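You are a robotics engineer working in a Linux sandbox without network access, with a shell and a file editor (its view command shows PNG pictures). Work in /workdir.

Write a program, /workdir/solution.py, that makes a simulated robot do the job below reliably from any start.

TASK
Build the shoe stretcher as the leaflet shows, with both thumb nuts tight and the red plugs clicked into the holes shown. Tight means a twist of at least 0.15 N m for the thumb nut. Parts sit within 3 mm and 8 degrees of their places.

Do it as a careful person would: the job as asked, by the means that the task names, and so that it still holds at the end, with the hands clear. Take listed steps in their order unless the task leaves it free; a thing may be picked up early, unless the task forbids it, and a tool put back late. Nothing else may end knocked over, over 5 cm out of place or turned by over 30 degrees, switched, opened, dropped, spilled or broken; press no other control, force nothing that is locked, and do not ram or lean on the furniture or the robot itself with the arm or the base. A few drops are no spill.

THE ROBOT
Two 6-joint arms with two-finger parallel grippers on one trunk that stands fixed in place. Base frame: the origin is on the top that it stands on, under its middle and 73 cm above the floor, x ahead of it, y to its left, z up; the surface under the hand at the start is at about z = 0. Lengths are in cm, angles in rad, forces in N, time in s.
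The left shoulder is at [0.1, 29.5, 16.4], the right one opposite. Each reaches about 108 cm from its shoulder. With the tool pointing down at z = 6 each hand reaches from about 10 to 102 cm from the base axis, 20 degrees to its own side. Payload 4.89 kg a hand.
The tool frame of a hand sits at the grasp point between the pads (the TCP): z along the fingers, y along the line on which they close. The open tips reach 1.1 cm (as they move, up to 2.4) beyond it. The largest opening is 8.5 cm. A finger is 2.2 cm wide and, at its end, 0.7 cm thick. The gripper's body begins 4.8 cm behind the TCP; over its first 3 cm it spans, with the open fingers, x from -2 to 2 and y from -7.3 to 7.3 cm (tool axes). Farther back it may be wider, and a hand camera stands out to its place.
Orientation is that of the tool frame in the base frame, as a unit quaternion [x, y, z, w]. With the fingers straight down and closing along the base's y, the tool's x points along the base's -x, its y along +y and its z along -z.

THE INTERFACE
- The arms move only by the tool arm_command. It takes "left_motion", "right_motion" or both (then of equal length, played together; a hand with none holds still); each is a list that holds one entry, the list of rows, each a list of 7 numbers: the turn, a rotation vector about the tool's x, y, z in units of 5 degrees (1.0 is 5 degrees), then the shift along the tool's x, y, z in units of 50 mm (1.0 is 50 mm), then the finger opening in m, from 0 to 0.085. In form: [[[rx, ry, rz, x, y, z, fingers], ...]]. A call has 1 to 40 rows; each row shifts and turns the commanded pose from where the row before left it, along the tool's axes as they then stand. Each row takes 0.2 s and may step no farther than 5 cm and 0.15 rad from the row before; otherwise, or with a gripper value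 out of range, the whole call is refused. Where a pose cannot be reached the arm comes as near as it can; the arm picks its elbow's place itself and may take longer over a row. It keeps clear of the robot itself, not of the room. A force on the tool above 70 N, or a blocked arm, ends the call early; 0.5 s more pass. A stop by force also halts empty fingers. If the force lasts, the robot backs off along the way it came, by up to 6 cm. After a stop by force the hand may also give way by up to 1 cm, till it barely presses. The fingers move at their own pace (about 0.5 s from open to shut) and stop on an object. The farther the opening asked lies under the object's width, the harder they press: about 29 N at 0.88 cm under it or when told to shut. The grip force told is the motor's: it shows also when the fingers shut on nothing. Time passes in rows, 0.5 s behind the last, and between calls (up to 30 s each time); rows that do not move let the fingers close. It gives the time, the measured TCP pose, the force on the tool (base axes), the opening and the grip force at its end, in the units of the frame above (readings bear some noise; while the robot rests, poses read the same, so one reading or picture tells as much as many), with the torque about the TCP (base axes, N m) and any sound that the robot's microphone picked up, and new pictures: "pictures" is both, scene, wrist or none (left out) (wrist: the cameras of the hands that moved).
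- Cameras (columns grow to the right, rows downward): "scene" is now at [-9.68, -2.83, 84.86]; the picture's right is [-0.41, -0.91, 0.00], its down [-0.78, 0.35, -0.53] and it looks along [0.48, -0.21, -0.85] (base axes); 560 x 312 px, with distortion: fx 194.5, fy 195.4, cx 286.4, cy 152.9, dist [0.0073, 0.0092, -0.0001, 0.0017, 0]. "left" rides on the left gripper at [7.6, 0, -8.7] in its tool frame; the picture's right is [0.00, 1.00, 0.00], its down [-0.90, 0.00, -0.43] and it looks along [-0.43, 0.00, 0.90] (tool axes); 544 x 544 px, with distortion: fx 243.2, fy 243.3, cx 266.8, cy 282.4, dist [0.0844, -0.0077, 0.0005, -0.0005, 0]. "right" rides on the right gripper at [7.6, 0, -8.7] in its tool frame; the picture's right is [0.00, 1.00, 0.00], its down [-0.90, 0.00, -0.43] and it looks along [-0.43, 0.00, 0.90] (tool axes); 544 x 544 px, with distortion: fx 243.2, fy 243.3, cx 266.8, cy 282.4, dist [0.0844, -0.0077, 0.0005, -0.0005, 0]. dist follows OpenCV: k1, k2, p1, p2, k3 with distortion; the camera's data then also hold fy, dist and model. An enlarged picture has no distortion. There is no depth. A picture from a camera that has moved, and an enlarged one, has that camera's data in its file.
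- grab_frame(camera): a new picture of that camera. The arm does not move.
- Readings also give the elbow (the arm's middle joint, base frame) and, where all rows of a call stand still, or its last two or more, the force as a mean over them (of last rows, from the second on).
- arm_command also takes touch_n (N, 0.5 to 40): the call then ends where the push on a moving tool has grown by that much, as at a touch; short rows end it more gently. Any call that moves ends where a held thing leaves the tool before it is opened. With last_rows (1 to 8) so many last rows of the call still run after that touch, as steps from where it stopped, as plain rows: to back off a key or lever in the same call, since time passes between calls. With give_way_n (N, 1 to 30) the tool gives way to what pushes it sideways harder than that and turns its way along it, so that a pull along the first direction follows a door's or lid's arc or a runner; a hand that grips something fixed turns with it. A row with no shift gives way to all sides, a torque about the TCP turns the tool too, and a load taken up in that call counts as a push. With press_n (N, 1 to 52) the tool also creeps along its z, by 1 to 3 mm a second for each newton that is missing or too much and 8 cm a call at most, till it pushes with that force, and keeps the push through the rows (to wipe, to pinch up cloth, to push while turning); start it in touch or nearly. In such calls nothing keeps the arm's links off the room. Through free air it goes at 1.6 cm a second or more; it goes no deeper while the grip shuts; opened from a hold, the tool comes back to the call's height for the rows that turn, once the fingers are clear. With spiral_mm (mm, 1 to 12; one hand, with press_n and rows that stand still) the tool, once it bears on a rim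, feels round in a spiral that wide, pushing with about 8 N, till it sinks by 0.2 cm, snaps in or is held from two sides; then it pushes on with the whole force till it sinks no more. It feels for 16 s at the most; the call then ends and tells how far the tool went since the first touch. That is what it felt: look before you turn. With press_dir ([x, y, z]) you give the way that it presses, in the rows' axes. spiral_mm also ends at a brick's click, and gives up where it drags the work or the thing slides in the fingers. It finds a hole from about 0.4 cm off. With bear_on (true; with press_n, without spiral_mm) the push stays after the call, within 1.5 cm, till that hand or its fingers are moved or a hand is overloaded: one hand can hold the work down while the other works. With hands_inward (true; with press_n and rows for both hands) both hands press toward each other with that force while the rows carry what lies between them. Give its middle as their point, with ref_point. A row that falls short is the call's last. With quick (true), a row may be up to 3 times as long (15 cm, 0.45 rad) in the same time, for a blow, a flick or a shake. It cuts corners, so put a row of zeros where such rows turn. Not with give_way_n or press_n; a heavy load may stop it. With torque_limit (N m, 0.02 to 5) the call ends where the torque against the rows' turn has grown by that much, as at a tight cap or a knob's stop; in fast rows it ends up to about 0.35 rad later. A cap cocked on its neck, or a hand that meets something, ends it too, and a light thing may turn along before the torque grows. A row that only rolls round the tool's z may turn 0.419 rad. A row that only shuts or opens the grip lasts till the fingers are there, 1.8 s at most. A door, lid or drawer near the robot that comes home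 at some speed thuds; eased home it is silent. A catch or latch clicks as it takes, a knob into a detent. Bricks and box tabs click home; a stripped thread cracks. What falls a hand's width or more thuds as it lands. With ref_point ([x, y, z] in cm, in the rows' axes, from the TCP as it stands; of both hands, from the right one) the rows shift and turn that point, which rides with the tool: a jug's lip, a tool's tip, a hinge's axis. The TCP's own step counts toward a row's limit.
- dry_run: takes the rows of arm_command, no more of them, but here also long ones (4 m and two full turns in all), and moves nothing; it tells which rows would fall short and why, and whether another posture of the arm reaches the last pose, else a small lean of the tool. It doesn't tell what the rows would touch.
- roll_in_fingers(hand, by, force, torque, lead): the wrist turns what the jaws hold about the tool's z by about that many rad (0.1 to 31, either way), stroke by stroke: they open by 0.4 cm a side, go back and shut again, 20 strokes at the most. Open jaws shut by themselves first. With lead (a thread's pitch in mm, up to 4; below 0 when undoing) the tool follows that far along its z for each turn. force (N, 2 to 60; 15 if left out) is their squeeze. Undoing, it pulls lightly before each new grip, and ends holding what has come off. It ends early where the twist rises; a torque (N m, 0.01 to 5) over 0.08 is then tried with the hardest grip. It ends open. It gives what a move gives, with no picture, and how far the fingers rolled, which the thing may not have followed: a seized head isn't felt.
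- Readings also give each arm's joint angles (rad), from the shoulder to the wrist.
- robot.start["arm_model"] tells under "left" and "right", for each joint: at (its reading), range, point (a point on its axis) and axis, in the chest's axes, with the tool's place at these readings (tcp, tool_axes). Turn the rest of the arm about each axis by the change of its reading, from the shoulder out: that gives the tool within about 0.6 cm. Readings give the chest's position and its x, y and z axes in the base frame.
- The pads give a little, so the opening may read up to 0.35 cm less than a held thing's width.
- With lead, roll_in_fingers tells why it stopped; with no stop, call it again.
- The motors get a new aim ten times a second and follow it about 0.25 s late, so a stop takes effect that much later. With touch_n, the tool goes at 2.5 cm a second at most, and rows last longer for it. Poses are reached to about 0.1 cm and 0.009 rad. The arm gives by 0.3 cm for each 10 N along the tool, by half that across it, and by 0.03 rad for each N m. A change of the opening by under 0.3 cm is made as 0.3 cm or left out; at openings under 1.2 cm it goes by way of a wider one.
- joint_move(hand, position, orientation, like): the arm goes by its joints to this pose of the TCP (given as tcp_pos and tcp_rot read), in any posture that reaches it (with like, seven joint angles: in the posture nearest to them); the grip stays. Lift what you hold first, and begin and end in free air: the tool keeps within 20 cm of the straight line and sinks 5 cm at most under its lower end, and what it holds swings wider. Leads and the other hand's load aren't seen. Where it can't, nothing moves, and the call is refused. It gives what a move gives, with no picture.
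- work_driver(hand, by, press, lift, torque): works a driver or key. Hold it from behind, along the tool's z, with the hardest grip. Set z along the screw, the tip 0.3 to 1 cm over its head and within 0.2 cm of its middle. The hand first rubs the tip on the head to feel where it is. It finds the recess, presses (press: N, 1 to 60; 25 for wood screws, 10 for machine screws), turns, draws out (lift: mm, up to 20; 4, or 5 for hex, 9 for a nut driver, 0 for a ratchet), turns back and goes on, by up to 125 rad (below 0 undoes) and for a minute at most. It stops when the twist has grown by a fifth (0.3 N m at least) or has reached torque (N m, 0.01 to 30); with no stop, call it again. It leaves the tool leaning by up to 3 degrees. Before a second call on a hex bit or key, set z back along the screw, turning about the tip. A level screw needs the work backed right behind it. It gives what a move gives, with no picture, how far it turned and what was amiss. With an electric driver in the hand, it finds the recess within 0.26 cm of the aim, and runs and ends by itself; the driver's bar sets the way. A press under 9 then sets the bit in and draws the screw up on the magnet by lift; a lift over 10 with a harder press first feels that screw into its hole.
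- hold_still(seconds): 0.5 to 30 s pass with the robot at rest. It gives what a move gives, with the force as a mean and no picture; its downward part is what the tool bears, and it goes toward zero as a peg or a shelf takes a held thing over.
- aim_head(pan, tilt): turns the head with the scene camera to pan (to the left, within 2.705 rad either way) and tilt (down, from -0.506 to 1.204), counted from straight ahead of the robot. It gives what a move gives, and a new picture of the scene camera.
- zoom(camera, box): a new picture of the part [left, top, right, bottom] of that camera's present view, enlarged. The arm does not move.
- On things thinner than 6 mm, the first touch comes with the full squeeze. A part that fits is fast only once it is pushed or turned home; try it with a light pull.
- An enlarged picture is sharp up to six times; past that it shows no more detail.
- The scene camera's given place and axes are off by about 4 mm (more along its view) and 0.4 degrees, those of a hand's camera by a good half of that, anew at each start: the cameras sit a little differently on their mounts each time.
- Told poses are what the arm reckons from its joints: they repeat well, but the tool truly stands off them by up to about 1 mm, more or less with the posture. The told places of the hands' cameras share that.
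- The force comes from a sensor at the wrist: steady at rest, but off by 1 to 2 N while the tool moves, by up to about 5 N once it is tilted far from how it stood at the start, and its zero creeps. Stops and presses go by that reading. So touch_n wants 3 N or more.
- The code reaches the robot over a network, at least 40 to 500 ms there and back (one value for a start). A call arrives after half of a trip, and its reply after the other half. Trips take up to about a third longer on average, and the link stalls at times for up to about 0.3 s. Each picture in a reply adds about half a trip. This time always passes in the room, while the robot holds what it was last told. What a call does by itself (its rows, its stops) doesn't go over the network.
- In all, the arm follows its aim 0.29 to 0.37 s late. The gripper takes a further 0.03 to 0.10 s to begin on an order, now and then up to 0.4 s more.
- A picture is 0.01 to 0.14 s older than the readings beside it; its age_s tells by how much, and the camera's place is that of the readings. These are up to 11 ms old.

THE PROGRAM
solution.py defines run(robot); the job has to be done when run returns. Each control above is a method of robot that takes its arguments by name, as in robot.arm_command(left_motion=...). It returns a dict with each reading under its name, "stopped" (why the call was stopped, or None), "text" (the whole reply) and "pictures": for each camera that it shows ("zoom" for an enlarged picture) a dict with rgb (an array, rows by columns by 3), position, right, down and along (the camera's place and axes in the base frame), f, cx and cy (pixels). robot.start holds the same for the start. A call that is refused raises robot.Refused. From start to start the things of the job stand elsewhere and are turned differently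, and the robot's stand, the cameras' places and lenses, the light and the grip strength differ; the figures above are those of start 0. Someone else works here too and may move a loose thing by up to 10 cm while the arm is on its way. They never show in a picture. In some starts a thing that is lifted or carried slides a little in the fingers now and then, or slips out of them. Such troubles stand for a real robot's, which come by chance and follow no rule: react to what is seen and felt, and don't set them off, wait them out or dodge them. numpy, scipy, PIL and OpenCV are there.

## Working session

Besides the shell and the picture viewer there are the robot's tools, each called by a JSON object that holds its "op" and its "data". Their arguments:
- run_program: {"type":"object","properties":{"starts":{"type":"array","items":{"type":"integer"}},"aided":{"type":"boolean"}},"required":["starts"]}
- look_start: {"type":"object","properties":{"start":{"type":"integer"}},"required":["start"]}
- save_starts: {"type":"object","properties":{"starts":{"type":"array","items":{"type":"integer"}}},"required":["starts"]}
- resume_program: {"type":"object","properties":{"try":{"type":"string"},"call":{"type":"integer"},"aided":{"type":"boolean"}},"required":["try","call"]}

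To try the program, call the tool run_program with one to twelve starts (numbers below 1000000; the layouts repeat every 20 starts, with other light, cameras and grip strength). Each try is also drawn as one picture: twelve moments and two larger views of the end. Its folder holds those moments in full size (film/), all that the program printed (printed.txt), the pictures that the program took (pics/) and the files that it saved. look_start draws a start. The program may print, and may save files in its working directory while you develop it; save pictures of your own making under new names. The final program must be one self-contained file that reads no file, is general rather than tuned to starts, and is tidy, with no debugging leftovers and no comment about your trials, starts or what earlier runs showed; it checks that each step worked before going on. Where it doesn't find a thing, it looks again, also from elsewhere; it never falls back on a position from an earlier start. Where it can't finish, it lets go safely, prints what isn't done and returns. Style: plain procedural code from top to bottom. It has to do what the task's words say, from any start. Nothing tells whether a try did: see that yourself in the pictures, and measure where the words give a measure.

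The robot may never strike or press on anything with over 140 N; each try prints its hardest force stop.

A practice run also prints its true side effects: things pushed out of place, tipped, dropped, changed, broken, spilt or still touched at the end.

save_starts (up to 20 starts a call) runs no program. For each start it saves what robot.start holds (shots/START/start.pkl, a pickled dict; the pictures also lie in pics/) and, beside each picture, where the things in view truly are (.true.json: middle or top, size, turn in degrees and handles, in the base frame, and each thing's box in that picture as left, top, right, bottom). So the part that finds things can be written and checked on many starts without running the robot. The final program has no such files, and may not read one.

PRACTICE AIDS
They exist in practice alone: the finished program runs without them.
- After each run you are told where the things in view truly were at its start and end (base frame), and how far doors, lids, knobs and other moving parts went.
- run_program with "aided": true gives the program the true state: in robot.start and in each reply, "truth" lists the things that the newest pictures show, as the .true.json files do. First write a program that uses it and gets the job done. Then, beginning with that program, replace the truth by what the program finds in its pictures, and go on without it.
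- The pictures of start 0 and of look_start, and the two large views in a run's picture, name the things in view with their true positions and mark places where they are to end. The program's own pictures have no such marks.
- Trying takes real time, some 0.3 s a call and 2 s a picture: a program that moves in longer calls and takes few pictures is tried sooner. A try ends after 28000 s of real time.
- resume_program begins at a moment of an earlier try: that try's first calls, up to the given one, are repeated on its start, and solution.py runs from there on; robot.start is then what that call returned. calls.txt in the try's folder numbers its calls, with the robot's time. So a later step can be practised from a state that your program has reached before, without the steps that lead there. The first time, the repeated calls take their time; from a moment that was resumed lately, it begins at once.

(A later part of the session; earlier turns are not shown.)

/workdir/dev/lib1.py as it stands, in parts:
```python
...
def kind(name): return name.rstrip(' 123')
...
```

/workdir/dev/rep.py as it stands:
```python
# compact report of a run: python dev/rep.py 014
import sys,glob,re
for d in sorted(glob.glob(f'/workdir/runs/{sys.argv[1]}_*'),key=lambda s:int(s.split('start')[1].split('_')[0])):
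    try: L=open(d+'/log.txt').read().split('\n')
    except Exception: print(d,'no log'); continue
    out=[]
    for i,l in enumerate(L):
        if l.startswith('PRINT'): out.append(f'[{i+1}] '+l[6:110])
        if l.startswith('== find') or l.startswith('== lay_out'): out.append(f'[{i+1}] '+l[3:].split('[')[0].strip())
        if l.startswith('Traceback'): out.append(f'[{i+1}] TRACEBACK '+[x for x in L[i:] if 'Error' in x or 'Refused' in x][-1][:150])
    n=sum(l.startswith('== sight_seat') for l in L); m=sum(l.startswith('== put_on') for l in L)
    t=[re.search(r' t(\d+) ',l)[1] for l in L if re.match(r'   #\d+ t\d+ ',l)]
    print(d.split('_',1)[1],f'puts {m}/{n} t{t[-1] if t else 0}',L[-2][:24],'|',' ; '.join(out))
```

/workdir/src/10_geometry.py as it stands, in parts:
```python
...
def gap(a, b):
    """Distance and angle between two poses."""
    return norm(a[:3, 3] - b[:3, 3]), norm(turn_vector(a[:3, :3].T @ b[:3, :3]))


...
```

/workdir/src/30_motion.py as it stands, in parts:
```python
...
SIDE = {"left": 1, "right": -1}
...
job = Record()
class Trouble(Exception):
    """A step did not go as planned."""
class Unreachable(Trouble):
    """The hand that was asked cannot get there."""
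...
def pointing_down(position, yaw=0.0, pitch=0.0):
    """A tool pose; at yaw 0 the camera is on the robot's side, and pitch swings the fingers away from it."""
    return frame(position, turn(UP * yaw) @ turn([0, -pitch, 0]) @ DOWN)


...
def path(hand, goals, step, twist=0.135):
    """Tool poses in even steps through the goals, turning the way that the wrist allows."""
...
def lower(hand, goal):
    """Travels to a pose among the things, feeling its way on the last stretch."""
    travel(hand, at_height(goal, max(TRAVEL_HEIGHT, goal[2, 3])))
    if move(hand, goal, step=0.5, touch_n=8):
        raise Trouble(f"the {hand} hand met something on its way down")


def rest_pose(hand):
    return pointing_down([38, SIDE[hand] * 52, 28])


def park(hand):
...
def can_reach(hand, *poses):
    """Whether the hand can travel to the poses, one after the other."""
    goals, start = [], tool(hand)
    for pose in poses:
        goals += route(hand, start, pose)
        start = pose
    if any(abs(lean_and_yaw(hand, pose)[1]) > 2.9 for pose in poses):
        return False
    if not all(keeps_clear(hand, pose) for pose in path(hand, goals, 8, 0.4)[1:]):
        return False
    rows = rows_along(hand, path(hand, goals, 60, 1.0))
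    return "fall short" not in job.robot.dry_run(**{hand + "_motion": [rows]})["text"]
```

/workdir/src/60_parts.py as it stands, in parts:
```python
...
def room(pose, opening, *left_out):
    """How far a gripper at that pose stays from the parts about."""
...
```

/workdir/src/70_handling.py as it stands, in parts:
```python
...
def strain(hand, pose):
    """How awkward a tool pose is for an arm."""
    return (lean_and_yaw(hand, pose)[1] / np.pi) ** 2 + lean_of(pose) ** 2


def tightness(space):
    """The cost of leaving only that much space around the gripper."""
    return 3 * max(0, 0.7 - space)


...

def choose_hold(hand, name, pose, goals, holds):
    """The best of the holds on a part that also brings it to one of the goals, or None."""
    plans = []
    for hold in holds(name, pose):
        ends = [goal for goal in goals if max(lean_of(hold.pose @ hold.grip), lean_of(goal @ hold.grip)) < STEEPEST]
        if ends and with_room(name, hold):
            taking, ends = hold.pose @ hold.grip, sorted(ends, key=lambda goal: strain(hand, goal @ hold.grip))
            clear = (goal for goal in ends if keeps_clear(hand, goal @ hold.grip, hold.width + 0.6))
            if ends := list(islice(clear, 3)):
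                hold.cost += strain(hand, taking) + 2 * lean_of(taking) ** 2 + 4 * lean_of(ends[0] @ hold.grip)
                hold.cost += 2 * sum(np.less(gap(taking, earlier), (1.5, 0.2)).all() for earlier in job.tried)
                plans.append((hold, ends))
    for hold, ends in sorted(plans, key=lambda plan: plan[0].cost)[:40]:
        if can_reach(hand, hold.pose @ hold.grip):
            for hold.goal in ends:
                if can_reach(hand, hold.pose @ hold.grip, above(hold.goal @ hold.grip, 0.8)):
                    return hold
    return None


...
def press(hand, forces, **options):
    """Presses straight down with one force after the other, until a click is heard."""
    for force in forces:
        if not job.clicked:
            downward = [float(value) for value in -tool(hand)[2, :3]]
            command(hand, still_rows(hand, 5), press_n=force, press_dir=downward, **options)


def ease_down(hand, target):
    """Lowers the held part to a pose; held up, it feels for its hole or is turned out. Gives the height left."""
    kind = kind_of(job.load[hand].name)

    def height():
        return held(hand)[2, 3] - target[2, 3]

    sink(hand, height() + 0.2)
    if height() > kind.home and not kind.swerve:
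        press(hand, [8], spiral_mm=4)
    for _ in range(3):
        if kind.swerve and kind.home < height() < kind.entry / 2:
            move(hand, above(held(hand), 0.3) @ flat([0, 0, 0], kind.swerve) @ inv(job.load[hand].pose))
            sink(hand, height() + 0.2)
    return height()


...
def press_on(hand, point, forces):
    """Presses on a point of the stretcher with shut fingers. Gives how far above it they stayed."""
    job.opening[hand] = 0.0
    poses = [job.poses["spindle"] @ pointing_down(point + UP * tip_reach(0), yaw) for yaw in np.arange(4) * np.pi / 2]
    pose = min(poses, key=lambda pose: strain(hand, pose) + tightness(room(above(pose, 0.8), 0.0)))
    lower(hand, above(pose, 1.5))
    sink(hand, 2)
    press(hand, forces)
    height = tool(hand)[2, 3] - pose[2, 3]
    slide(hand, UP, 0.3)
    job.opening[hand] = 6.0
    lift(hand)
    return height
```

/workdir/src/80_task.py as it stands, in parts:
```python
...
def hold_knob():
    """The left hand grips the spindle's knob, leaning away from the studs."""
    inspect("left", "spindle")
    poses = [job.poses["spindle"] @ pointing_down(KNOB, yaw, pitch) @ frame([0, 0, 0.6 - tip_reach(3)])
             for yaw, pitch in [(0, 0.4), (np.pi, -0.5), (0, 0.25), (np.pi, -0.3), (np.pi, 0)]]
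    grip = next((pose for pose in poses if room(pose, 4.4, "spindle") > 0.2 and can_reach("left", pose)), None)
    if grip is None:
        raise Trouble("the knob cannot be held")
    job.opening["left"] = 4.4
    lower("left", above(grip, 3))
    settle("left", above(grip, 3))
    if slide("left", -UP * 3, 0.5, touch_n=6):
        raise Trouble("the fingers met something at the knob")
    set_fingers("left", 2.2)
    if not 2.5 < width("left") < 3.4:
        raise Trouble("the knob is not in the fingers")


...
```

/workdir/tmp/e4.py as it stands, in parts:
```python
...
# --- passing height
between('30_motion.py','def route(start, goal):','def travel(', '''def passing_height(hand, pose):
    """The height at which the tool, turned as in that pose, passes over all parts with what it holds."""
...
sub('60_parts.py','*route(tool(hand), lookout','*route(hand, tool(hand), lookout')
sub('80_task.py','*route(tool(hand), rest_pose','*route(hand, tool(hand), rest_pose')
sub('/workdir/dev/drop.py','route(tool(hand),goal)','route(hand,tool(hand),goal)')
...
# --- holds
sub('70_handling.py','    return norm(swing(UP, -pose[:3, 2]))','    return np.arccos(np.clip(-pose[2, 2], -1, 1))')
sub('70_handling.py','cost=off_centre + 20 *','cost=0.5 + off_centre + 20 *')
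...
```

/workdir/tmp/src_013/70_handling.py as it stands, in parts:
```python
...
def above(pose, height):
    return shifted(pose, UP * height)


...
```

```bash
cd /workdir && cat dev/ed.py && cp -r src tmp/src_018 && cat > tmp/e1.py <<'EOF'
import sys; sys.path.insert(0,'dev')
def sub(f,a,b):
    s=open('src/'+f).read(); assert s.count(a)==1,(f,a,s.count(a)); open('src/'+f,'w').write(s.replace(a,b))
sub('30_motion.py','''def rest_pose(hand):
    return pointing_down([38, SIDE[hand] * 52, 28])
''','''def rest_pose(hand):
    """High up and turned inward, where the arm leaves the whole board to the other one."""
    return pointing_down([41, SIDE[hand] * 18, 63])
''')
sub('30_motion.py','''    return "fall short" not in job.robot.dry_run(**{hand + "_motion": [rows]})["text"]
''','''    return "fall short" not in job.robot.dry_run(**{hand + "_motion": [rows]})["text"]


def first_in_reach(hand, poses):
    for pose in poses:
        if can_reach(hand, pose):
            return pose
    raise Unreachable(f"the {hand} hand cannot get to its work")
''')
sub('70_handling.py','''def choose_hold(hand, name, pose, goals, holds):
    """The best of the holds on a part that also brings it to one of the goals, or None."""
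    plans = []
''','''def count_alike(pose, poses):
    return sum(np.less(gap(pose, earlier), (1.5, 0.2)).all() for earlier in poses)


def choose_hold(hand, name, pose, goals, holds):
    """The best of the holds on a part that also brings it to one of the goals, or None."""
    plans, missed = [], []
''')
sub('70_handling.py','''                hold.cost += 2 * sum(np.less(gap(taking, earlier), (1.5, 0.2)).all() for earlier in job.tried)
                plans.append((hold, ends))
    for hold, ends in sorted(plans, key=lambda plan: plan[0].cost)[:40]:
        if can_reach(hand, hold.pose @ hold.grip):
            for hold.goal in ends:
                if can_reach(hand, hold.pose @ hold.grip, above(hold.goal @ hold.grip, 0.8)):
                    return hold
    return None
''','''                plans.append((hold.cost + 2 * count_alike(taking, job.tried), hold, taking, ends))
    for _, hold, taking, ends in sorted(plans, key=lambda plan: plan[0]):
        if not count_alike(taking, missed):
            for hold.goal in ends if can_reach(hand, taking) else []:
                if can_reach(hand, taking, above(hold.goal @ hold.grip, 0.8)):
                    return hold
            missed.append(taking)
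    return None
''')
sub('70_handling.py','''    if height() > kind.home and not kind.swerve:
        press(hand, [8], spiral_mm=4)
''','''    for options in ({}, {"spiral_mm": 4}):
        if height() > kind.home and not kind.swerve:
            press(hand, [8], **options)
''')
sub('70_handling.py','''    pose = min(poses, key=lambda pose: strain(hand, pose) + tightness(room(above(pose, 0.8), 0.0)))
    lower(hand, above(pose, 1.5))
''','''    poses.sort(key=lambda pose: strain(hand, pose) + tightness(room(above(pose, 0.8), 0.0)))
    pose = first_in_reach(hand, poses)
    lower(hand, above(pose, 1.5))
''')
sub('80_task.py','''    grip = next((pose for pose in poses if room(pose, 4.4, "spindle") > 0.2 and can_reach("left", pose)), None)
    if grip is None:
        raise Trouble("the knob cannot be held")
''','''    grip = first_in_reach("left", [pose for pose in poses if room(pose, 4.4, "spindle") > 0.2])
''')
EOF
python tmp/e1.py && cat mk.sh dev/quick.py dev/drop.py && cat src/40_fitting.py | head -80
```

```text
def sub(path, old, new, count=1):
    path='/workdir/src/'+path if '/' not in path else path
    s=open(path).read()
    assert old in s, (path, old[:60])
    open(path,'w').write(s.replace(old,new,count))
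def between(path, a, b, new):
    path='/workdir/src/'+path if '/' not in path else path
    s=open(path).read(); i=s.index(a); j=s.index(b,i) if b else len(s)
    open(path,'w').write(s[:i]+new+s[j:])
#!/bin/bash
# usage: mk.sh [extra files]  -> solution.py
cd /workdir; cat src/*.py "$@" > solution.py; python -m py_compile solution.py && wc -l solution.py

def fit_nut(name, side):
    log('== fit_nut (quick)',name)
    seat = frame([0, side * STUD_Y, SEAT + HUMP + PLATE_THICK])
    check_seat(install(name, seat, 0.9, THREAD), name, seat, THREAD)
    add_to_stretcher(name, above(seat, 0.6))

# forced drops and forced misses (development only)
_rng=np.random.default_rng(DBG.start)
_P={'spindle':0.25,'left half':0.3,'right half':0.3,'plate':0.6,'nut 1':0.4,'nut 2':0.4,'heel':0.7,'plug 1':0.35,'plug 2':0.35,'plug 3':0.35}
DROPS={n:int(_rng.integers(1,4)) for n,p in _P.items() if _rng.random()<p}
MISSES={n:_rng.uniform(0,6.28) for n in _P if n not in DROPS and 'half' not in n and _rng.random()<0.5}
log('DROPS',DROPS,'MISSES',MISSES)
_travel=travel
def travel(hand,goal):
    load=job.load[hand]
    if load and load.name in DROPS:
        DROPS[load.name]-=1
        if DROPS[load.name]<=0 or load.name=='spindle':
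            del DROPS[load.name]
            rows=rows_along(hand,path(hand,route(hand,tool(hand),goal),2.5)); k=int(_rng.integers(1,max(2,len(rows)-1)))
            rows=rows[:k+2]; spin=_rng.normal(size=3)*0.7
            for r in rows[-3:]: r[:3]=[float(a) for a in np.clip(np.array(r[:3])*0.3+spin,-0.95,0.95)]
            for r in rows[-2:]: r[6]=min(0.085,(load.width+1.5)/100)
            rows+=[[0,0,0,0,0,0,rows[-1][6]]]*2+[[0,0,0,0,0,0,job.opening[hand]/100]]*4
            log('PRINT FORCED DROP',load.name)
            command(hand,rows)
    return _travel(hand,goal)
_align=align
def align(hand,point,target):
    name=job.load[hand].name
    if name in MISSES:
        a=MISSES.pop(name); target=target+0.25*np.array([np.cos(a),np.sin(a),0]); log('PRINT FORCED MISS',name)
    return _align(hand,point,target)
_attempt=attempt
def attempt(step,*details):
    for retries in range(5):
        job.retries=retries
        try: return step(*details)
        except Exception as trouble:
            print(f"{step.__name__}: {trouble}"); clear_hands()
    print('GAVE UP',step.__name__,*details)
    if step.__name__ not in ('fit_nut','fit_heel','fit_plug'): raise Trouble('end')


# ---------------------------------------------------------------- fitting models to pictures

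# The logarithms of red against blue, and of green against both, for BLUE, WOOD, BRASS, GREY and RED.
SHADES = np.array([(-0.5, 0.02), (0.55, 0.07), (1.0, 0.3), (0.0, 0.01), (1.0, -0.3)], np.float32)


def told_camera(picture):
    axes = np.column_stack([picture["right"], picture["down"], picture["along"]])
    return frame(picture["position"], Rotation.from_matrix(axes).as_matrix())


def camera(view):
    return view.told @ job.camera_error[view.hand]


def project(view, points):
    seen = apply(inv(camera(view)), points)
    return seen[..., :2] / np.maximum(seen[..., 2:], 0.1) * view.f + view.centre


def sample(image, pixels):
    table = np.asarray(pixels, np.float32).reshape(len(pixels), -1, 2)
    values = cv2.remap(image, table[..., 0], table[..., 1], cv2.INTER_LINEAR, borderMode=cv2.BORDER_REPLICATE)
    return values.reshape(np.shape(pixels)[:-1] + image.shape[2:])


def photograph(hand, points=None):
    """An enlarged picture from a hand's camera that takes in the points, or all that it sees."""
    lens = job.robot.start["pictures"][hand]
    size = np.array(lens["rgb"].shape[1::-1])
    middle, half = size / 2, size.min() / 2
    if points is not None:
        seen = apply(inv(tool(hand) @ job.mount[hand]), points)
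        rays = seen[:, :2] / np.maximum(seen[:, 2:], 1)
        stretch = 1 + lens["dist"][0] * np.minimum((rays ** 2).sum(1, keepdims=True), 2)
        pixels = np.clip(rays * stretch * lens["f"] + [lens["cx"], lens["cy"]], 0, size)
        half = np.clip(np.ptp(pixels, axis=0).max() / 2, 46, half)
        middle = np.clip((pixels.min(0) + pixels.max(0)) / 2, half, size - half)
    reply = job.robot.zoom(camera=hand, box=[int(edge) for edge in (*(middle - half), *(middle + half))])
    return make_view(hand, reply["pictures"]["zoom"], tool(hand), width(hand))


def make_view(hand, picture, tool_pose, opening):
    """A picture with its camera, the gripper in front of it and how well each pixel agrees with each shade.

    The first picture of each camera tells its colour cast, from the blue board.
    """
    rgb = picture["rgb"].astype(np.float32)
    red, green, blue = np.log(cv2.GaussianBlur(rgb, (0, 0), 0.7) + 4).transpose(2, 0, 1)
    if hand not in job.cast:
        warmth = cv2.blur(red - blue, (7, 7))
        job.cast[hand] = np.median(warmth[warmth < np.percentile(warmth, 4) + 0.12]) - SHADES[BLUE, 0]
    warmth, greenness = red - blue - job.cast[hand], green - (red + blue) / 2
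    distance = np.array([((warmth - w) / 0.3) ** 2 + ((greenness - g) / 0.13) ** 2 for w, g in SHADES])
    likeness = np.exp(distance.min(0) - distance)
    return Record(hand=hand, told=told_camera(picture), tool=tool_pose, gripper=gripper_model(opening),
                  f=picture["f"], centre=np.array([picture["cx"], picture["cy"]]), light=(red + green + blue) / 3,
                  soft=cv2.GaussianBlur(np.sqrt(rgb), (0, 0), 0.9), shades=np.float32(likeness / likeness.sum(0)))


def facing(hand, target, distance, yaw=0.0, slant=0.0, pitch=0.0):
    """The tool pose at which the camera sees the target from that far, along a line slanted from the vertical."""
    pose = pointing_down([0, 0, 0], yaw, pitch)
    sight = turn(UP * yaw) @ [np.sin(slant), 0, -np.cos(slant)]
    return shifted(pose, target - distance * sight - apply(pose, job.mount[hand][:3, 3]))


def in_sight(view, points, blockers=()):
    """Which points lie in the picture and are hidden neither by the gripper nor by the blockers (model, pose)."""
    pixels, eye = project(view, points), camera(view)[:3, 3]
    clear = ((pixels > 6) & (pixels < np.array(view.light.shape[::-1]) - 7)).all(1)
    points = points + 0.3 * unit(eye - points)
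    for model, pose in [(view.gripper, view.tool), *blockers]:
        back = inv(pose)
        clear[clear] = ~hidden(apply(back, points[clear]), apply(back, eye), model, 0.08)
    return clear
```

```bash
cd /workdir && cat > tmp/e2.py <<'EOF'
def sub(f,a,b):
    s=open('src/'+f).read(); assert s.count(a)==1,(f,a,s.count(a)); open('src/'+f,'w').write(s.replace(a,b))
sub('70_handling.py','''        if not count_alike(taking, missed):
            for hold.goal in ends if can_reach(hand, taking) else []:
                if can_reach(hand, taking, above(hold.goal @ hold.grip, 0.8)):
                    return hold
            missed.append(taking)
''','''        if not count_alike(taking, missed) and can_reach(hand, taking):
            for hold.goal in ends:
                if can_reach(hand, taking, above(hold.goal @ hold.grip, 0.8)):
                    return hold
        missed.append(taking)
''')
EOF
python tmp/e2.py && ./mk.sh dev/debug.py
```

```text
1907 solution.py
```

{"op": "run_program", "data": {"starts": [504,505,506,507,508,509,510,511,502,514,517,512]}}

```text
start 504: the program ran to its end; ended at 990 s after 450 calls; force stops 0; side effects: none; picture: runs/020_start504/film.png
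truly, at the start (base frame, cm): stretcher spindle middle [29.0, -5.5, 4.0], turned -90.0 degrees; left wooden toe half middle [29.8, 20.9, 3.1], turned -86.0 degrees; right wooden toe half middle [31.2, -45.7, 3.1], turned -66.0 degrees; brass hinge plate middle [42.5, 2.0, 1.9], turned -90.0 degrees; wooden heel block middle [43.4, -14.6, 3.1], turned -63.0 degrees; thumb nut middle [35.1, -5.2, 1.7], turned -165.0 degrees; thumb nut middle [36.2, 26.4, 1.7], turned -54.0 degrees; red bunion plug middle [40.5, -29.4, 3.0], turned -90.0 degrees; red bunion plug middle [40.5, -34.0, 3.0], turned -90.0 degrees; red bunion plug middle [40.5, -38.6, 3.0], turned -90.0 degrees; stretcher leaflet middle [60.5, -8.0, 13.3], turned -90.0 degrees; drilled plug block middle [40.5, -34.0, 1.9], turned -90.0 degrees; blue work board middle [34.5, -8.0, 0.9], turned -90.0 degrees
truly, at the end (base frame, cm): stretcher spindle middle [28.7, -5.4, 4.0], turned -89.0 degrees; left wooden toe half middle [31.3, -15.7, 3.5], turned -89.0 degrees; right wooden toe half middle [26.3, -15.8, 3.5], turned -90.0 degrees; brass hinge plate middle [28.7, -9.9, 5.7], turned -89.0 degrees; wooden heel block middle [28.7, -0.6, 3.5], turned -90.0 degrees; thumb nut middle [26.6, -10.0, 6.6], turned 171.0 degrees; thumb nut middle [30.8, -9.9, 6.6], turned -138.0 degrees; red bunion plug middle [30.4, -20.8, 4.2], turned -59.0 degrees; red bunion plug middle [31.4, -15.7, 4.2], turned 49.0 degrees; red bunion plug middle [26.7, -18.4, 4.2], turned -31.0 degrees
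fit_plug: the plug 1 is not in the fingers
The stretcher is built.

start 505: the program ran to its end; ended at 1070 s after 440 calls; force stops 0; side effects: none; picture: runs/020_start505/film.png
truly, at the start (base frame, cm): stretcher spindle middle [26.7, -5.1, 4.0], turned -93.0 degrees; left wooden toe half middle [28.9, 21.2, 3.1], turned -89.0 degrees; right wooden toe half middle [26.1, -28.5, 3.1], turned -81.0 degrees; brass hinge plate middle [40.6, 1.7, 1.9], turned -93.0 degrees; wooden heel block middle [41.6, -16.7, 3.1], turned -63.0 degrees; thumb nut middle [36.6, -6.0, 1.7], turned 90.0 degrees; thumb nut middle [34.0, 24.1, 1.7], turned 85.0 degrees; red bunion plug middle [37.0, -29.6, 3.0], turned -93.0 degrees; red bunion plug middle [36.8, -34.2, 3.0], turned -93.0 degrees; stretcher leaflet middle [61.4, -6.9, 13.3], turned -91.0 degrees; drilled plug block middle [36.8, -34.2, 1.9], turned -93.0 degrees; blue work board middle [32.1, -7.9, 0.9], turned -93.0 degrees
truly, at the end (base frame, cm): stretcher spindle middle [30.3, 0.2, 4.0], turned -106.0 degrees; left wooden toe half middle [29.9, -10.3, 3.5], turned -105.0 degrees; right wooden toe half middle [25.1, -9.1, 3.5], turned -105.0 degrees; brass hinge plate middle [29.1, -4.1, 5.7], turned -106.0 degrees; wooden heel block middle [31.7, 4.9, 3.5], turned -106.0 degrees; thumb nut middle [27.1, -3.5, 6.6], turned 80.0 degrees; thumb nut middle [31.1, -4.7, 6.6], turned 15.0 degrees; red bunion plug middle [24.8, -11.7, 4.2], turned -50.0 degrees; red bunion plug middle [27.6, -15.0, 4.2], turned -78.0 degrees; red bunion plug middle [30.0, -10.3, 4.2], turned 11.0 degrees
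The stretcher is built.

start 506: the program ran to its end; ended at 1072 s after 450 calls; force stops 0; side effects: none; picture: runs/020_start506/film.png
truly, at the start (base frame, cm): stretcher spindle middle [23.6, 4.9, 4.0], turned -89.0 degrees; left wooden toe half middle [24.2, 31.3, 3.1], turned -85.0 degrees; right wooden toe half middle [20.9, -19.8, 3.1], turned 78.0 degrees; brass hinge plate middle [37.0, 12.6, 1.9], turned -89.0 degrees; wooden heel block middle [39.8, 4.6, 3.1], turned -73.0 degrees; thumb nut middle [33.8, 7.0, 1.7], turned 128.0 degrees; thumb nut middle [31.9, 26.3, 1.7], turned -4.0 degrees; red bunion plug middle [35.3, -18.9, 3.0], turned -89.0 degrees; red bunion plug middle [35.3, -23.5, 3.0], turned -89.0 degrees; red bunion plug middle [35.4, -28.1, 3.0], turned -89.0 degrees; stretcher leaflet middle [55.5, 2.0, 13.3], turned -90.0 degrees; drilled plug block middle [35.3, -23.5, 1.9], turned -89.0 degrees; blue work board middle [29.1, 2.5, 0.9], turned -89.0 degrees
truly, at the end (base frame, cm): stretcher spindle middle [26.8, 6.0, 4.0], turned -83.0 degrees; left wooden toe half middle [30.4, -3.9, 3.5], turned -84.0 degrees; right wooden toe half middle [25.5, -4.6, 3.5], turned -84.0 degrees; brass hinge plate middle [27.4, 1.5, 5.7], turned -83.0 degrees; wooden heel block middle [26.3, 10.8, 3.5], turned -84.0 degrees; thumb nut middle [25.3, 1.3, 6.6], turned 78.0 degrees; thumb nut middle [29.4, 1.8, 6.6], turned -72.0 degrees; red bunion plug middle [30.0, -9.1, 4.2], turned -83.0 degrees; red bunion plug middle [26.1, -7.1, 4.2], turned -53.0 degrees; red bunion plug middle [30.5, -3.9, 4.2], turned 7.0 degrees
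The stretcher is built.

start 507: the program ran to its end; ended at 1182 s after 508 calls; force stops 0; side effects: none; picture: runs/020_start507/film.png
truly, at the start (base frame, cm): stretcher spindle middle [27.5, -8.7, 4.0], turned -109.0 degrees; left wooden toe half middle [29.8, 20.9, 3.1], turned -86.0 degrees; right wooden toe half middle [28.8, -38.8, 3.1], turned -145.0 degrees; brass hinge plate middle [42.5, 2.0, 1.9], turned -90.0 degrees; wooden heel block middle [41.6, -5.8, 3.1], turned 151.0 degrees; thumb nut middle [38.6, 9.2, 1.7], turned -136.0 degrees; thumb nut middle [45.8, 16.5, 1.7], turned 17.0 degrees; red bunion plug middle [40.5, -29.4, 3.0], turned -90.0 degrees; red bunion plug middle [40.5, -34.0, 3.0], turned -90.0 degrees; red bunion plug middle [40.5, -38.6, 3.0], turned -90.0 degrees; stretcher leaflet middle [61.0, -3.9, 13.3], turned -91.0 degrees; drilled plug block middle [40.5, -34.0, 1.9], turned -90.0 degrees; blue work board middle [34.5, -8.0, 0.9], turned -90.0 degrees
truly, at the end (base frame, cm): stretcher spindle middle [30.0, -3.1, 4.0], turned -89.0 degrees; left wooden toe half middle [32.6, -13.4, 3.5], turned -89.0 degrees; right wooden toe half middle [27.7, -13.5, 3.5], turned -89.0 degrees; brass hinge plate middle [30.0, -7.6, 5.7], turned 91.0 degrees; wooden heel block middle [30.0, 1.8, 3.5], turned -90.0 degrees; thumb nut middle [28.0, -7.6, 6.6], turned -169.0 degrees; thumb nut middle [32.2, -7.6, 6.6], turned -56.0 degrees; red bunion plug middle [32.8, -13.4, 4.2], turned 16.0 degrees; red bunion plug middle [28.1, -16.1, 4.2], turned -41.0 degrees; red bunion plug middle [31.8, -18.5, 4.2], turned -30.0 degrees
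fit_plate: the plate is not in the fingers
fit_plug: the plug 1 is not in the fingers
The stretcher is built.

start 508: the program ran to its end; ended at 1268 s after 608 calls; force stops 0; side effects: none; picture: runs/020_start508/film.png
truly, at the start (base frame, cm): stretcher spindle middle [29.0, -0.5, 4.0], turned -90.0 degrees; left wooden toe half middle [29.8, 25.9, 3.1], turned -86.0 degrees; right wooden toe half middle [24.4, -26.8, 3.1], turned -105.0 degrees; brass hinge plate middle [42.5, 7.0, 1.9], turned -90.0 degrees; wooden heel block middle [41.0, -1.8, 3.1], turned -18.0 degrees; thumb nut middle [37.2, 16.6, 1.7], turned -124.0 degrees; thumb nut middle [45.3, 30.0, 1.7], turned 101.0 degrees; red bunion plug middle [40.5, -24.4, 3.0], turned -90.0 degrees; red bunion plug middle [40.5, -29.0, 3.0], turned -90.0 degrees; red bunion plug middle [40.5, -33.6, 3.0], turned -90.0 degrees; stretcher leaflet middle [61.6, -5.2, 13.3], turned -89.0 degrees; drilled plug block middle [40.5, -29.0, 1.9], turned -90.0 degrees; blue work board middle [34.5, -3.0, 0.9], turned -90.0 degrees
truly, at the end (base frame, cm): stretcher spindle middle [30.0, 1.7, 4.0], turned -88.0 degrees; left wooden toe half middle [32.8, -8.5, 3.5], turned -88.0 degrees; right wooden toe half middle [27.9, -8.7, 3.5], turned -89.0 degrees; brass hinge plate middle [30.1, -2.8, 5.7], turned -88.0 degrees; wooden heel block middle [29.9, 6.6, 3.5], turned -88.0 degrees; thumb nut middle [28.0, -2.9, 6.6], turned -142.0 degrees; thumb nut middle [32.2, -2.8, 6.6], turned 15.0 degrees; red bunion plug middle [32.1, -13.7, 4.2], turned -58.0 degrees; red bunion plug middle [33.0, -8.5, 4.2], turned 2.0 degrees; red bunion plug middle [28.3, -11.3, 4.2], turned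 -56.0 degrees
fit_half: the right half does not go on
The stretcher is built.

start 509: the program ran to its end; ended at 1055 s after 458 calls; force stops 0; side effects: none; picture: runs/020_start509/film.png
truly, at the start (base frame, cm): stretcher spindle middle [20.0, 0.7, 4.0], turned 144.0 degrees; left wooden toe half middle [29.0, 26.4, 3.1], turned -87.0 degrees; right wooden toe half middle [17.4, -15.9, 3.1], turned -177.0 degrees; brass hinge plate middle [41.2, 7.2, 1.9], turned -91.0 degrees; wooden heel block middle [41.7, -2.7, 3.1], turned -151.0 degrees; thumb nut middle [39.4, 17.3, 1.7], turned -91.0 degrees; thumb nut middle [45.0, 23.4, 1.7], turned 119.0 degrees; stretcher leaflet middle [60.5, -3.0, 13.3], turned -90.0 degrees; blue work board middle [32.9, -2.6, 0.9], turned -91.0 degrees; drilled plug block middle [38.2, -28.7, 1.9], turned -91.0 degrees
truly, at the end (base frame, cm): stretcher spindle middle [30.0, 0.7, 4.0], turned -84.0 degrees; left wooden toe half middle [33.7, -9.3, 3.5], turned -83.0 degrees; right wooden toe half middle [28.6, -9.8, 3.5], turned -85.0 degrees; brass hinge plate middle [30.4, -3.8, 5.7], turned -84.0 degrees; wooden heel block middle [29.4, 5.6, 3.5], turned -83.0 degrees; thumb nut middle [28.4, -4.0, 6.6], turned -113.0 degrees; thumb nut middle [32.6, -3.5, 6.6], turned 39.0 degrees; red bunion plug middle [33.3, -14.4, 4.2], turned -76.0 degrees; red bunion plug middle [29.2, -12.4, 4.2], turned -57.0 degrees; red bunion plug middle [33.8, -9.2, 4.2], turned 5.0 degrees
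The stretcher is built.

start 510: the program ran to its end; ended at 1066 s after 446 calls; force stops 0; side effects: none; picture: runs/020_start510/film.png
truly, at the start (base frame, cm): stretcher spindle middle [26.6, -0.6, 4.0], turned 25.0 degrees; left wooden toe half middle [29.8, 35.9, 3.1], turned -86.0 degrees; right wooden toe half middle [29.3, -23.7, 3.1], turned -114.0 degrees; brass hinge plate middle [42.5, 17.0, 1.9], turned -90.0 degrees; wooden heel block middle [45.5, -1.0, 3.1], turned -123.0 degrees; thumb nut middle [30.8, 14.8, 1.7], turned 123.0 degrees; thumb nut middle [22.8, 23.9, 1.7], turned -34.0 degrees; red bunion plug middle [40.5, -14.4, 3.0], turned -90.0 degrees; red bunion plug middle [40.5, -19.0, 3.0], turned -90.0 degrees; red bunion plug middle [40.5, -23.6, 3.0], turned -90.0 degrees; stretcher leaflet middle [61.7, 5.2, 13.3], turned -90.0 degrees; drilled plug block middle [40.5, -19.0, 1.9], turned -90.0 degrees; blue work board middle [34.5, 7.0, 0.9], turned -90.0 degrees
truly, at the end (base frame, cm): stretcher spindle middle [25.6, 3.1, 4.0], turned -82.0 degrees; left wooden toe half middle [29.5, -6.8, 3.5], turned -82.0 degrees; right wooden toe half middle [24.6, -7.5, 3.5], turned -82.0 degrees; brass hinge plate middle [26.3, -1.4, 5.7], turned -82.0 degrees; wooden heel block middle [25.0, 7.9, 3.5], turned -83.0 degrees; thumb nut middle [28.3, -1.1, 6.6], turned 84.0 degrees; thumb nut middle [24.1, -1.7, 6.6], turned -55.0 degrees; red bunion plug middle [29.6, -6.8, 4.2], turned -17.0 degrees; red bunion plug middle [29.3, -12.0, 4.2], turned -47.0 degrees; red bunion plug middle [25.3, -10.0, 4.2], turned -52.0 degrees
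The stretcher is built.

start 511: the program ran to its end; ended at 1023 s after 481 calls; force stops 0; side effects: none; picture: runs/020_start511/film.png
truly, at the start (base frame, cm): stretcher spindle middle [28.6, 1.5, 4.0], turned -90.0 degrees; left wooden toe half middle [29.2, 27.9, 3.1], turned -86.0 degrees; right wooden toe half middle [26.8, -28.6, 3.1], turned -60.0 degrees; brass hinge plate middle [42.0, 9.1, 1.9], turned -90.0 degrees; wooden heel block middle [39.9, -2.3, 3.1], turned -33.0 degrees; thumb nut middle [35.5, 12.6, 1.7], turned -3.0 degrees; thumb nut middle [19.4, 28.2, 1.7], turned -118.0 degrees; red bunion plug middle [40.3, -22.3, 3.0], turned -90.0 degrees; red bunion plug middle [40.3, -26.9, 3.0], turned -90.0 degrees; red bunion plug middle [40.3, -31.5, 3.0], turned -90.0 degrees; stretcher leaflet middle [60.5, -3.0, 13.3], turned -90.0 degrees; blue work board middle [34.1, -1.0, 0.9], turned -90.0 degrees; drilled plug block middle [40.3, -26.9, 1.9], turned -90.0 degrees
truly, at the end (base frame, cm): stretcher spindle middle [28.6, 1.4, 4.0], turned -90.0 degrees; left wooden toe half middle [31.1, -8.9, 3.5], turned -90.0 degrees; right wooden toe half middle [26.1, -8.9, 3.5], turned -91.0 degrees; brass hinge plate middle [28.7, -3.1, 5.7], turned -90.0 degrees; wooden heel block middle [28.6, 6.2, 3.5], turned -90.0 degrees; thumb nut middle [30.7, -3.1, 6.6], turned -59.0 degrees; thumb nut middle [26.5, -3.1, 6.6], turned -140.0 degrees; red bunion plug middle [26.4, -11.5, 4.2], turned -63.0 degrees; red bunion plug middle [30.2, -14.0, 4.2], turned -63.0 degrees; red bunion plug middle [31.3, -8.9, 4.2], turned 1.0 degrees
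fit_half: the right half has moved
The stretcher is built.

start 502: the program ran to its end; ended at 1035 s after 486 calls; force stops 0; side effects: none; picture: runs/020_start502/film.png
truly, at the start (base frame, cm): stretcher spindle middle [18.3, -11.7, 4.0], turned 135.0 degrees; left wooden toe half middle [24.8, 15.9, 3.1], turned -86.0 degrees; right wooden toe half middle [22.1, -35.1, 3.1], turned -141.0 degrees; brass hinge plate middle [37.5, -3.0, 1.9], turned -90.0 degrees; wooden heel block middle [35.3, -20.1, 3.1], turned -5.0 degrees; thumb nut middle [34.2, 2.1, 1.7], turned -69.0 degrees; thumb nut middle [15.0, 14.4, 1.7], turned -25.0 degrees; red bunion plug middle [35.5, -34.4, 3.0], turned -90.0 degrees; red bunion plug middle [35.5, -39.0, 3.0], turned -90.0 degrees; red bunion plug middle [35.5, -43.6, 3.0], turned -90.0 degrees; stretcher leaflet middle [55.8, -14.7, 13.3], turned -90.0 degrees; blue work board middle [29.5, -13.0, 0.9], turned -90.0 degrees
truly, at the end (base frame, cm): stretcher spindle middle [24.1, -8.2, 4.0], turned -89.0 degrees; left wooden toe half middle [27.0, -18.4, 3.5], turned -88.0 degrees; right wooden toe half middle [21.9, -18.5, 3.5], turned -90.0 degrees; brass hinge plate middle [24.3, -12.6, 5.7], turned -88.0 degrees; wooden heel block middle [24.0, -3.3, 3.5], turned -89.0 degrees; thumb nut middle [26.4, -12.6, 6.6], turned -116.0 degrees; thumb nut middle [22.2, -12.7, 6.6], turned -40.0 degrees; red bunion plug middle [22.3, -21.1, 4.2], turned -59.0 degrees; red bunion plug middle [26.1, -23.5, 4.2], turned -58.0 degrees; red bunion plug middle [27.1, -18.4, 4.2], turned 32.0 degrees
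fit_half: the right half has moved
The stretcher is built.

start 514: the program ran to its end; ended at 1106 s after 441 calls; force stops 0; side effects: none; picture: runs/020_start514/film.png
truly, at the start (base frame, cm): stretcher spindle middle [24.0, -10.5, 4.0], turned -90.0 degrees; left wooden toe half middle [24.8, 15.9, 3.1], turned -86.0 degrees; right wooden toe half middle [20.4, -37.8, 3.1], turned 73.0 degrees; brass hinge plate middle [37.5, -3.0, 1.9], turned -90.0 degrees; wooden heel block middle [35.8, -26.0, 3.1], turned 103.0 degrees; thumb nut middle [31.6, -15.9, 1.7], turned -44.0 degrees; thumb nut middle [37.7, 10.5, 1.7], turned 52.0 degrees; red bunion plug middle [35.5, -34.4, 3.0], turned -90.0 degrees; red bunion plug middle [35.5, -39.0, 3.0], turned -90.0 degrees; red bunion plug middle [35.5, -43.6, 3.0], turned -90.0 degrees; stretcher leaflet middle [55.8, -15.0, 13.3], turned -90.0 degrees; drilled plug block middle [35.5, -39.0, 1.9], turned -90.0 degrees; blue work board middle [29.5, -13.0, 0.9], turned -90.0 degrees
truly, at the end (base frame, cm): stretcher spindle middle [23.6, -10.6, 4.0], turned -88.0 degrees; left wooden toe half middle [26.4, -20.8, 3.5], turned -88.0 degrees; right wooden toe half middle [21.4, -20.9, 3.5], turned -89.0 degrees; brass hinge plate middle [23.8, -15.1, 5.7], turned -88.0 degrees; wooden heel block middle [23.5, -5.7, 3.5], turned -88.0 degrees; thumb nut middle [25.8, -15.0, 6.6], turned -58.0 degrees; thumb nut middle [21.6, -15.2, 6.6], turned 28.0 degrees; red bunion plug middle [21.8, -23.5, 4.2], turned -62.0 degrees; red bunion plug middle [26.6, -20.8, 4.2], turned 33.0 degrees; red bunion plug middle [25.7, -25.9, 4.2], turned -55.0 degrees
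The stretcher is built.

start 517: the program ran to its end; ended at 1293 s after 582 calls; force stops 0; side effects: none; picture: runs/020_start517/film.png
truly, at the start (base frame, cm): stretcher spindle middle [22.6, -14.9, 4.0], turned 94.0 degrees; left wooden toe half middle [29.8, 35.9, 3.1], turned -86.0 degrees; right wooden toe half middle [31.8, -14.0, 3.1], turned 80.0 degrees; brass hinge plate middle [42.5, 17.0, 1.9], turned -90.0 degrees; wooden heel block middle [43.6, -1.2, 3.1], turned -31.0 degrees; thumb nut middle [34.9, -1.3, 1.7], turned 180.0 degrees; thumb nut middle [18.2, 23.2, 1.0], turned 129.0 degrees; red bunion plug middle [40.5, -14.4, 3.0], turned -90.0 degrees; red bunion plug middle [40.5, -19.0, 3.0], turned -90.0 degrees; red bunion plug middle [40.5, -23.6, 3.0], turned -90.0 degrees; stretcher leaflet middle [60.7, 2.9, 13.3], turned -90.0 degrees; blue work board middle [34.5, 7.0, 0.9], turned -90.0 degrees; drilled plug block middle [40.5, -19.0, 1.9], turned -90.0 degrees
truly, at the end (base frame, cm): stretcher spindle middle [32.0, 16.4, 4.0], turned -110.0 degrees; left wooden toe half middle [30.8, 5.8, 3.5], turned -110.0 degrees; right wooden toe half middle [26.1, 7.6, 3.5], turned -111.0 degrees; brass hinge plate middle [30.5, 12.1, 5.7], turned -110.0 degrees; wooden heel block middle [33.7, 20.9, 3.5], turned -110.0 degrees; thumb nut middle [32.4, 11.4, 6.6], turned 178.0 degrees; thumb nut middle [28.5, 12.9, 6.6], turned -36.0 degrees; red bunion plug middle [30.9, 5.8, 4.2], turned -50.0 degrees; red bunion plug middle [28.1, 1.4, 4.2], turned -54.0 degrees; red bunion plug middle [25.5, 5.0, 4.2], turned -23.0 degrees
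The stretcher is built.

start 512: the program ran to its end; ended at 1074 s after 466 calls; force stops 0; side effects: none; picture: runs/020_start512/film.png
truly, at the start (base frame, cm): stretcher spindle middle [27.3, -11.6, 4.0], turned 87.0 degrees; left wooden toe half middle [29.8, 25.9, 3.1], turned -86.0 degrees; right wooden toe half middle [29.5, -35.2, 3.1], turned -84.0 degrees; brass hinge plate middle [42.5, 7.0, 1.9], turned -90.0 degrees; wooden heel block middle [45.1, -2.3, 3.1], turned -73.0 degrees; thumb nut middle [35.5, -2.2, 1.7], turned -67.0 degrees; thumb nut middle [45.8, 30.0, 1.7], turned -165.0 degrees; red bunion plug middle [40.5, -24.4, 3.0], turned -90.0 degrees; red bunion plug middle [40.5, -29.0, 3.0], turned -90.0 degrees; red bunion plug middle [40.5, -33.6, 3.0], turned -90.0 degrees; stretcher leaflet middle [60.5, -3.0, 13.3], turned -90.0 degrees; drilled plug block middle [40.5, -29.0, 1.9], turned -90.0 degrees; blue work board middle [34.5, -3.0, 0.9], turned -90.0 degrees
truly, at the end (base frame, cm): stretcher spindle middle [28.2, -0.8, 4.0], turned -88.0 degrees; left wooden toe half middle [31.0, -11.1, 3.5], turned -88.0 degrees; right wooden toe half middle [26.0, -11.1, 3.5], turned -89.0 degrees; brass hinge plate middle [28.4, -5.3, 5.7], turned -88.0 degrees; wooden heel block middle [28.1, 4.1, 3.5], turned -88.0 degrees; thumb nut middle [26.3, -5.4, 6.6], turned -89.0 degrees; thumb nut middle [30.4, -5.3, 6.6], turned 124.0 degrees; red bunion plug middle [30.3, -16.2, 4.2], turned -57.0 degrees; red bunion plug middle [26.4, -13.7, 4.2], turned -58.0 degrees; red bunion plug middle [31.2, -11.1, 4.2], turned 3.0 degrees
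The stretcher is built.
```

```bash
cd /workdir && python dev/rep.py 020 && grep -n "spiral" runs/020_*/log.txt | cut -c1-200
```

```text
start502 puts 9/9 t1035 END [2221s] 486 calls 91 | [206] fit_half: the right half has moved ; [210] find right half ; [617] The stretcher is built.
start504 puts 10/10 t990 END [2180s] 450 calls 75 | [434] fit_plug: the plug 1 is not in the fingers ; [437] find plug 1 ; [568] The stretcher is built.
start505 puts 9/9 t1070 END [2266s] 440 calls 68 | [570] The stretcher is built.
start506 puts 9/9 t1072 END [2296s] 450 calls 74 | [572] The stretcher is built.
start507 puts 9/9 t1182 END [2402s] 508 calls 86 | [246] fit_plate: the plate is not in the fingers ; [249] find plate ; [494] fit_plug: the plug 1 is not in the fingers ; [497] find plug 1 ; [628] The stretcher is built.
start508 puts 10/18 t1268 END [2616s] 608 calls 96 | [309] fit_half: the right half does not go on ; [321] find right half ; [749] The stretcher is built.
start509 puts 9/9 t1055 END [2296s] 458 calls 70 | [582] The stretcher is built.
start510 puts 9/9 t1066 END [2304s] 446 calls 72 | [569] The stretcher is built.
start511 puts 9/10 t1023 END [2263s] 481 calls 90 | [166] fit_half: the right half has moved ; [170] find right half ; [600] The stretcher is built.
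start512 puts 9/10 t1074 END [2314s] 466 calls 70 | [590] The stretcher is built.
start514 puts 9/9 t1105 END [2285s] 441 calls 75 | [563] The stretcher is built.
start517 puts 9/10 t1293 END [2458s] 582 calls 14 | [107] find nut 2 ; [387] lay_out nut 2 False ; [449] find nut 2 ; [692] The stretcher is built.
runs/020_start502/log.txt:487:   #383 t891 R 5 {'press_n': 8, 'press_dir': [0.01, 0.0, 1.0], 'spiral_mm': 4} [24.31 -3.22  5.04] y-90.2 F[0.83, 0.75, 4.85] T[-0.1, 0.14, 0.01] w5.2 g35.8 stopped in ro
runs/020_start502/log.txt:567:   #447 t981 R 5 {'press_n': 8, 'press_dir': [-0.01, 0.0, 1.0], 'spiral_mm': 4} [ 22.28 -21.     6.86] y30.1 F[0.73, 1.76, 6.19] T[-0.12, 0.17, 0.01] w1.68 g35.5 stopped 
runs/020_start509/log.txt:518:   #406 t974 R 5 {'press_n': 8, 'press_dir': [-0.01, -0.0, 1.0], 'spiral_mm': 4} [ 29.18 -12.19   6.95] y33.1 F[-0.52, 0.04, 7.17] T[0.01, 0.13, -0.07] w1.68 g37.5 stoppe
runs/020_start509/log.txt:564:   #443 t1032 R 5 {'press_n': 8, 'press_dir': [0.0, -0.01, 1.0], 'spiral_mm': 4} [ 33.25 -14.47   6.99] y33.8 F[-0.78, 0.37, 6.77] T[0.0, 0.02, -0.06] w1.68 g37.6 stopped
runs/020_start512/log.txt:578:   #457 t1056 R 5 {'press_n': 8, 'press_dir': [-0.0, -0.0, 1.0], 'spiral_mm': 4} [ 30.28 -16.17   6.94] y30.0 F[-0.24, 0.37, 6.09] T[-0.06, 0.19, 0.02] w1.68 g35.1 stoppe
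runs/020_start514/log.txt:509:   #399 t1030 R 5 {'press_n': 8, 'press_dir': [-0.01, 0.0, 1.0], 'spiral_mm': 4} [ 21.81 -23.39   6.89] y30.1 F[-2.0, 0.15, 6.79] T[-0.05, -0.11, 0.0] w1.66 g42.9 stopped
runs/020_start514/log.txt:551:   #432 t1086 R 5 {'press_n': 8, 'press_dir': [-0.0, 0.0, 1.0], 'spiral_mm': 4} [ 25.61 -26.04   6.88] y-0.1 F[-1.88, 0.22, 6.88] T[-0.08, -0.16, -0.01] w1.66 g42.8 stopp
```

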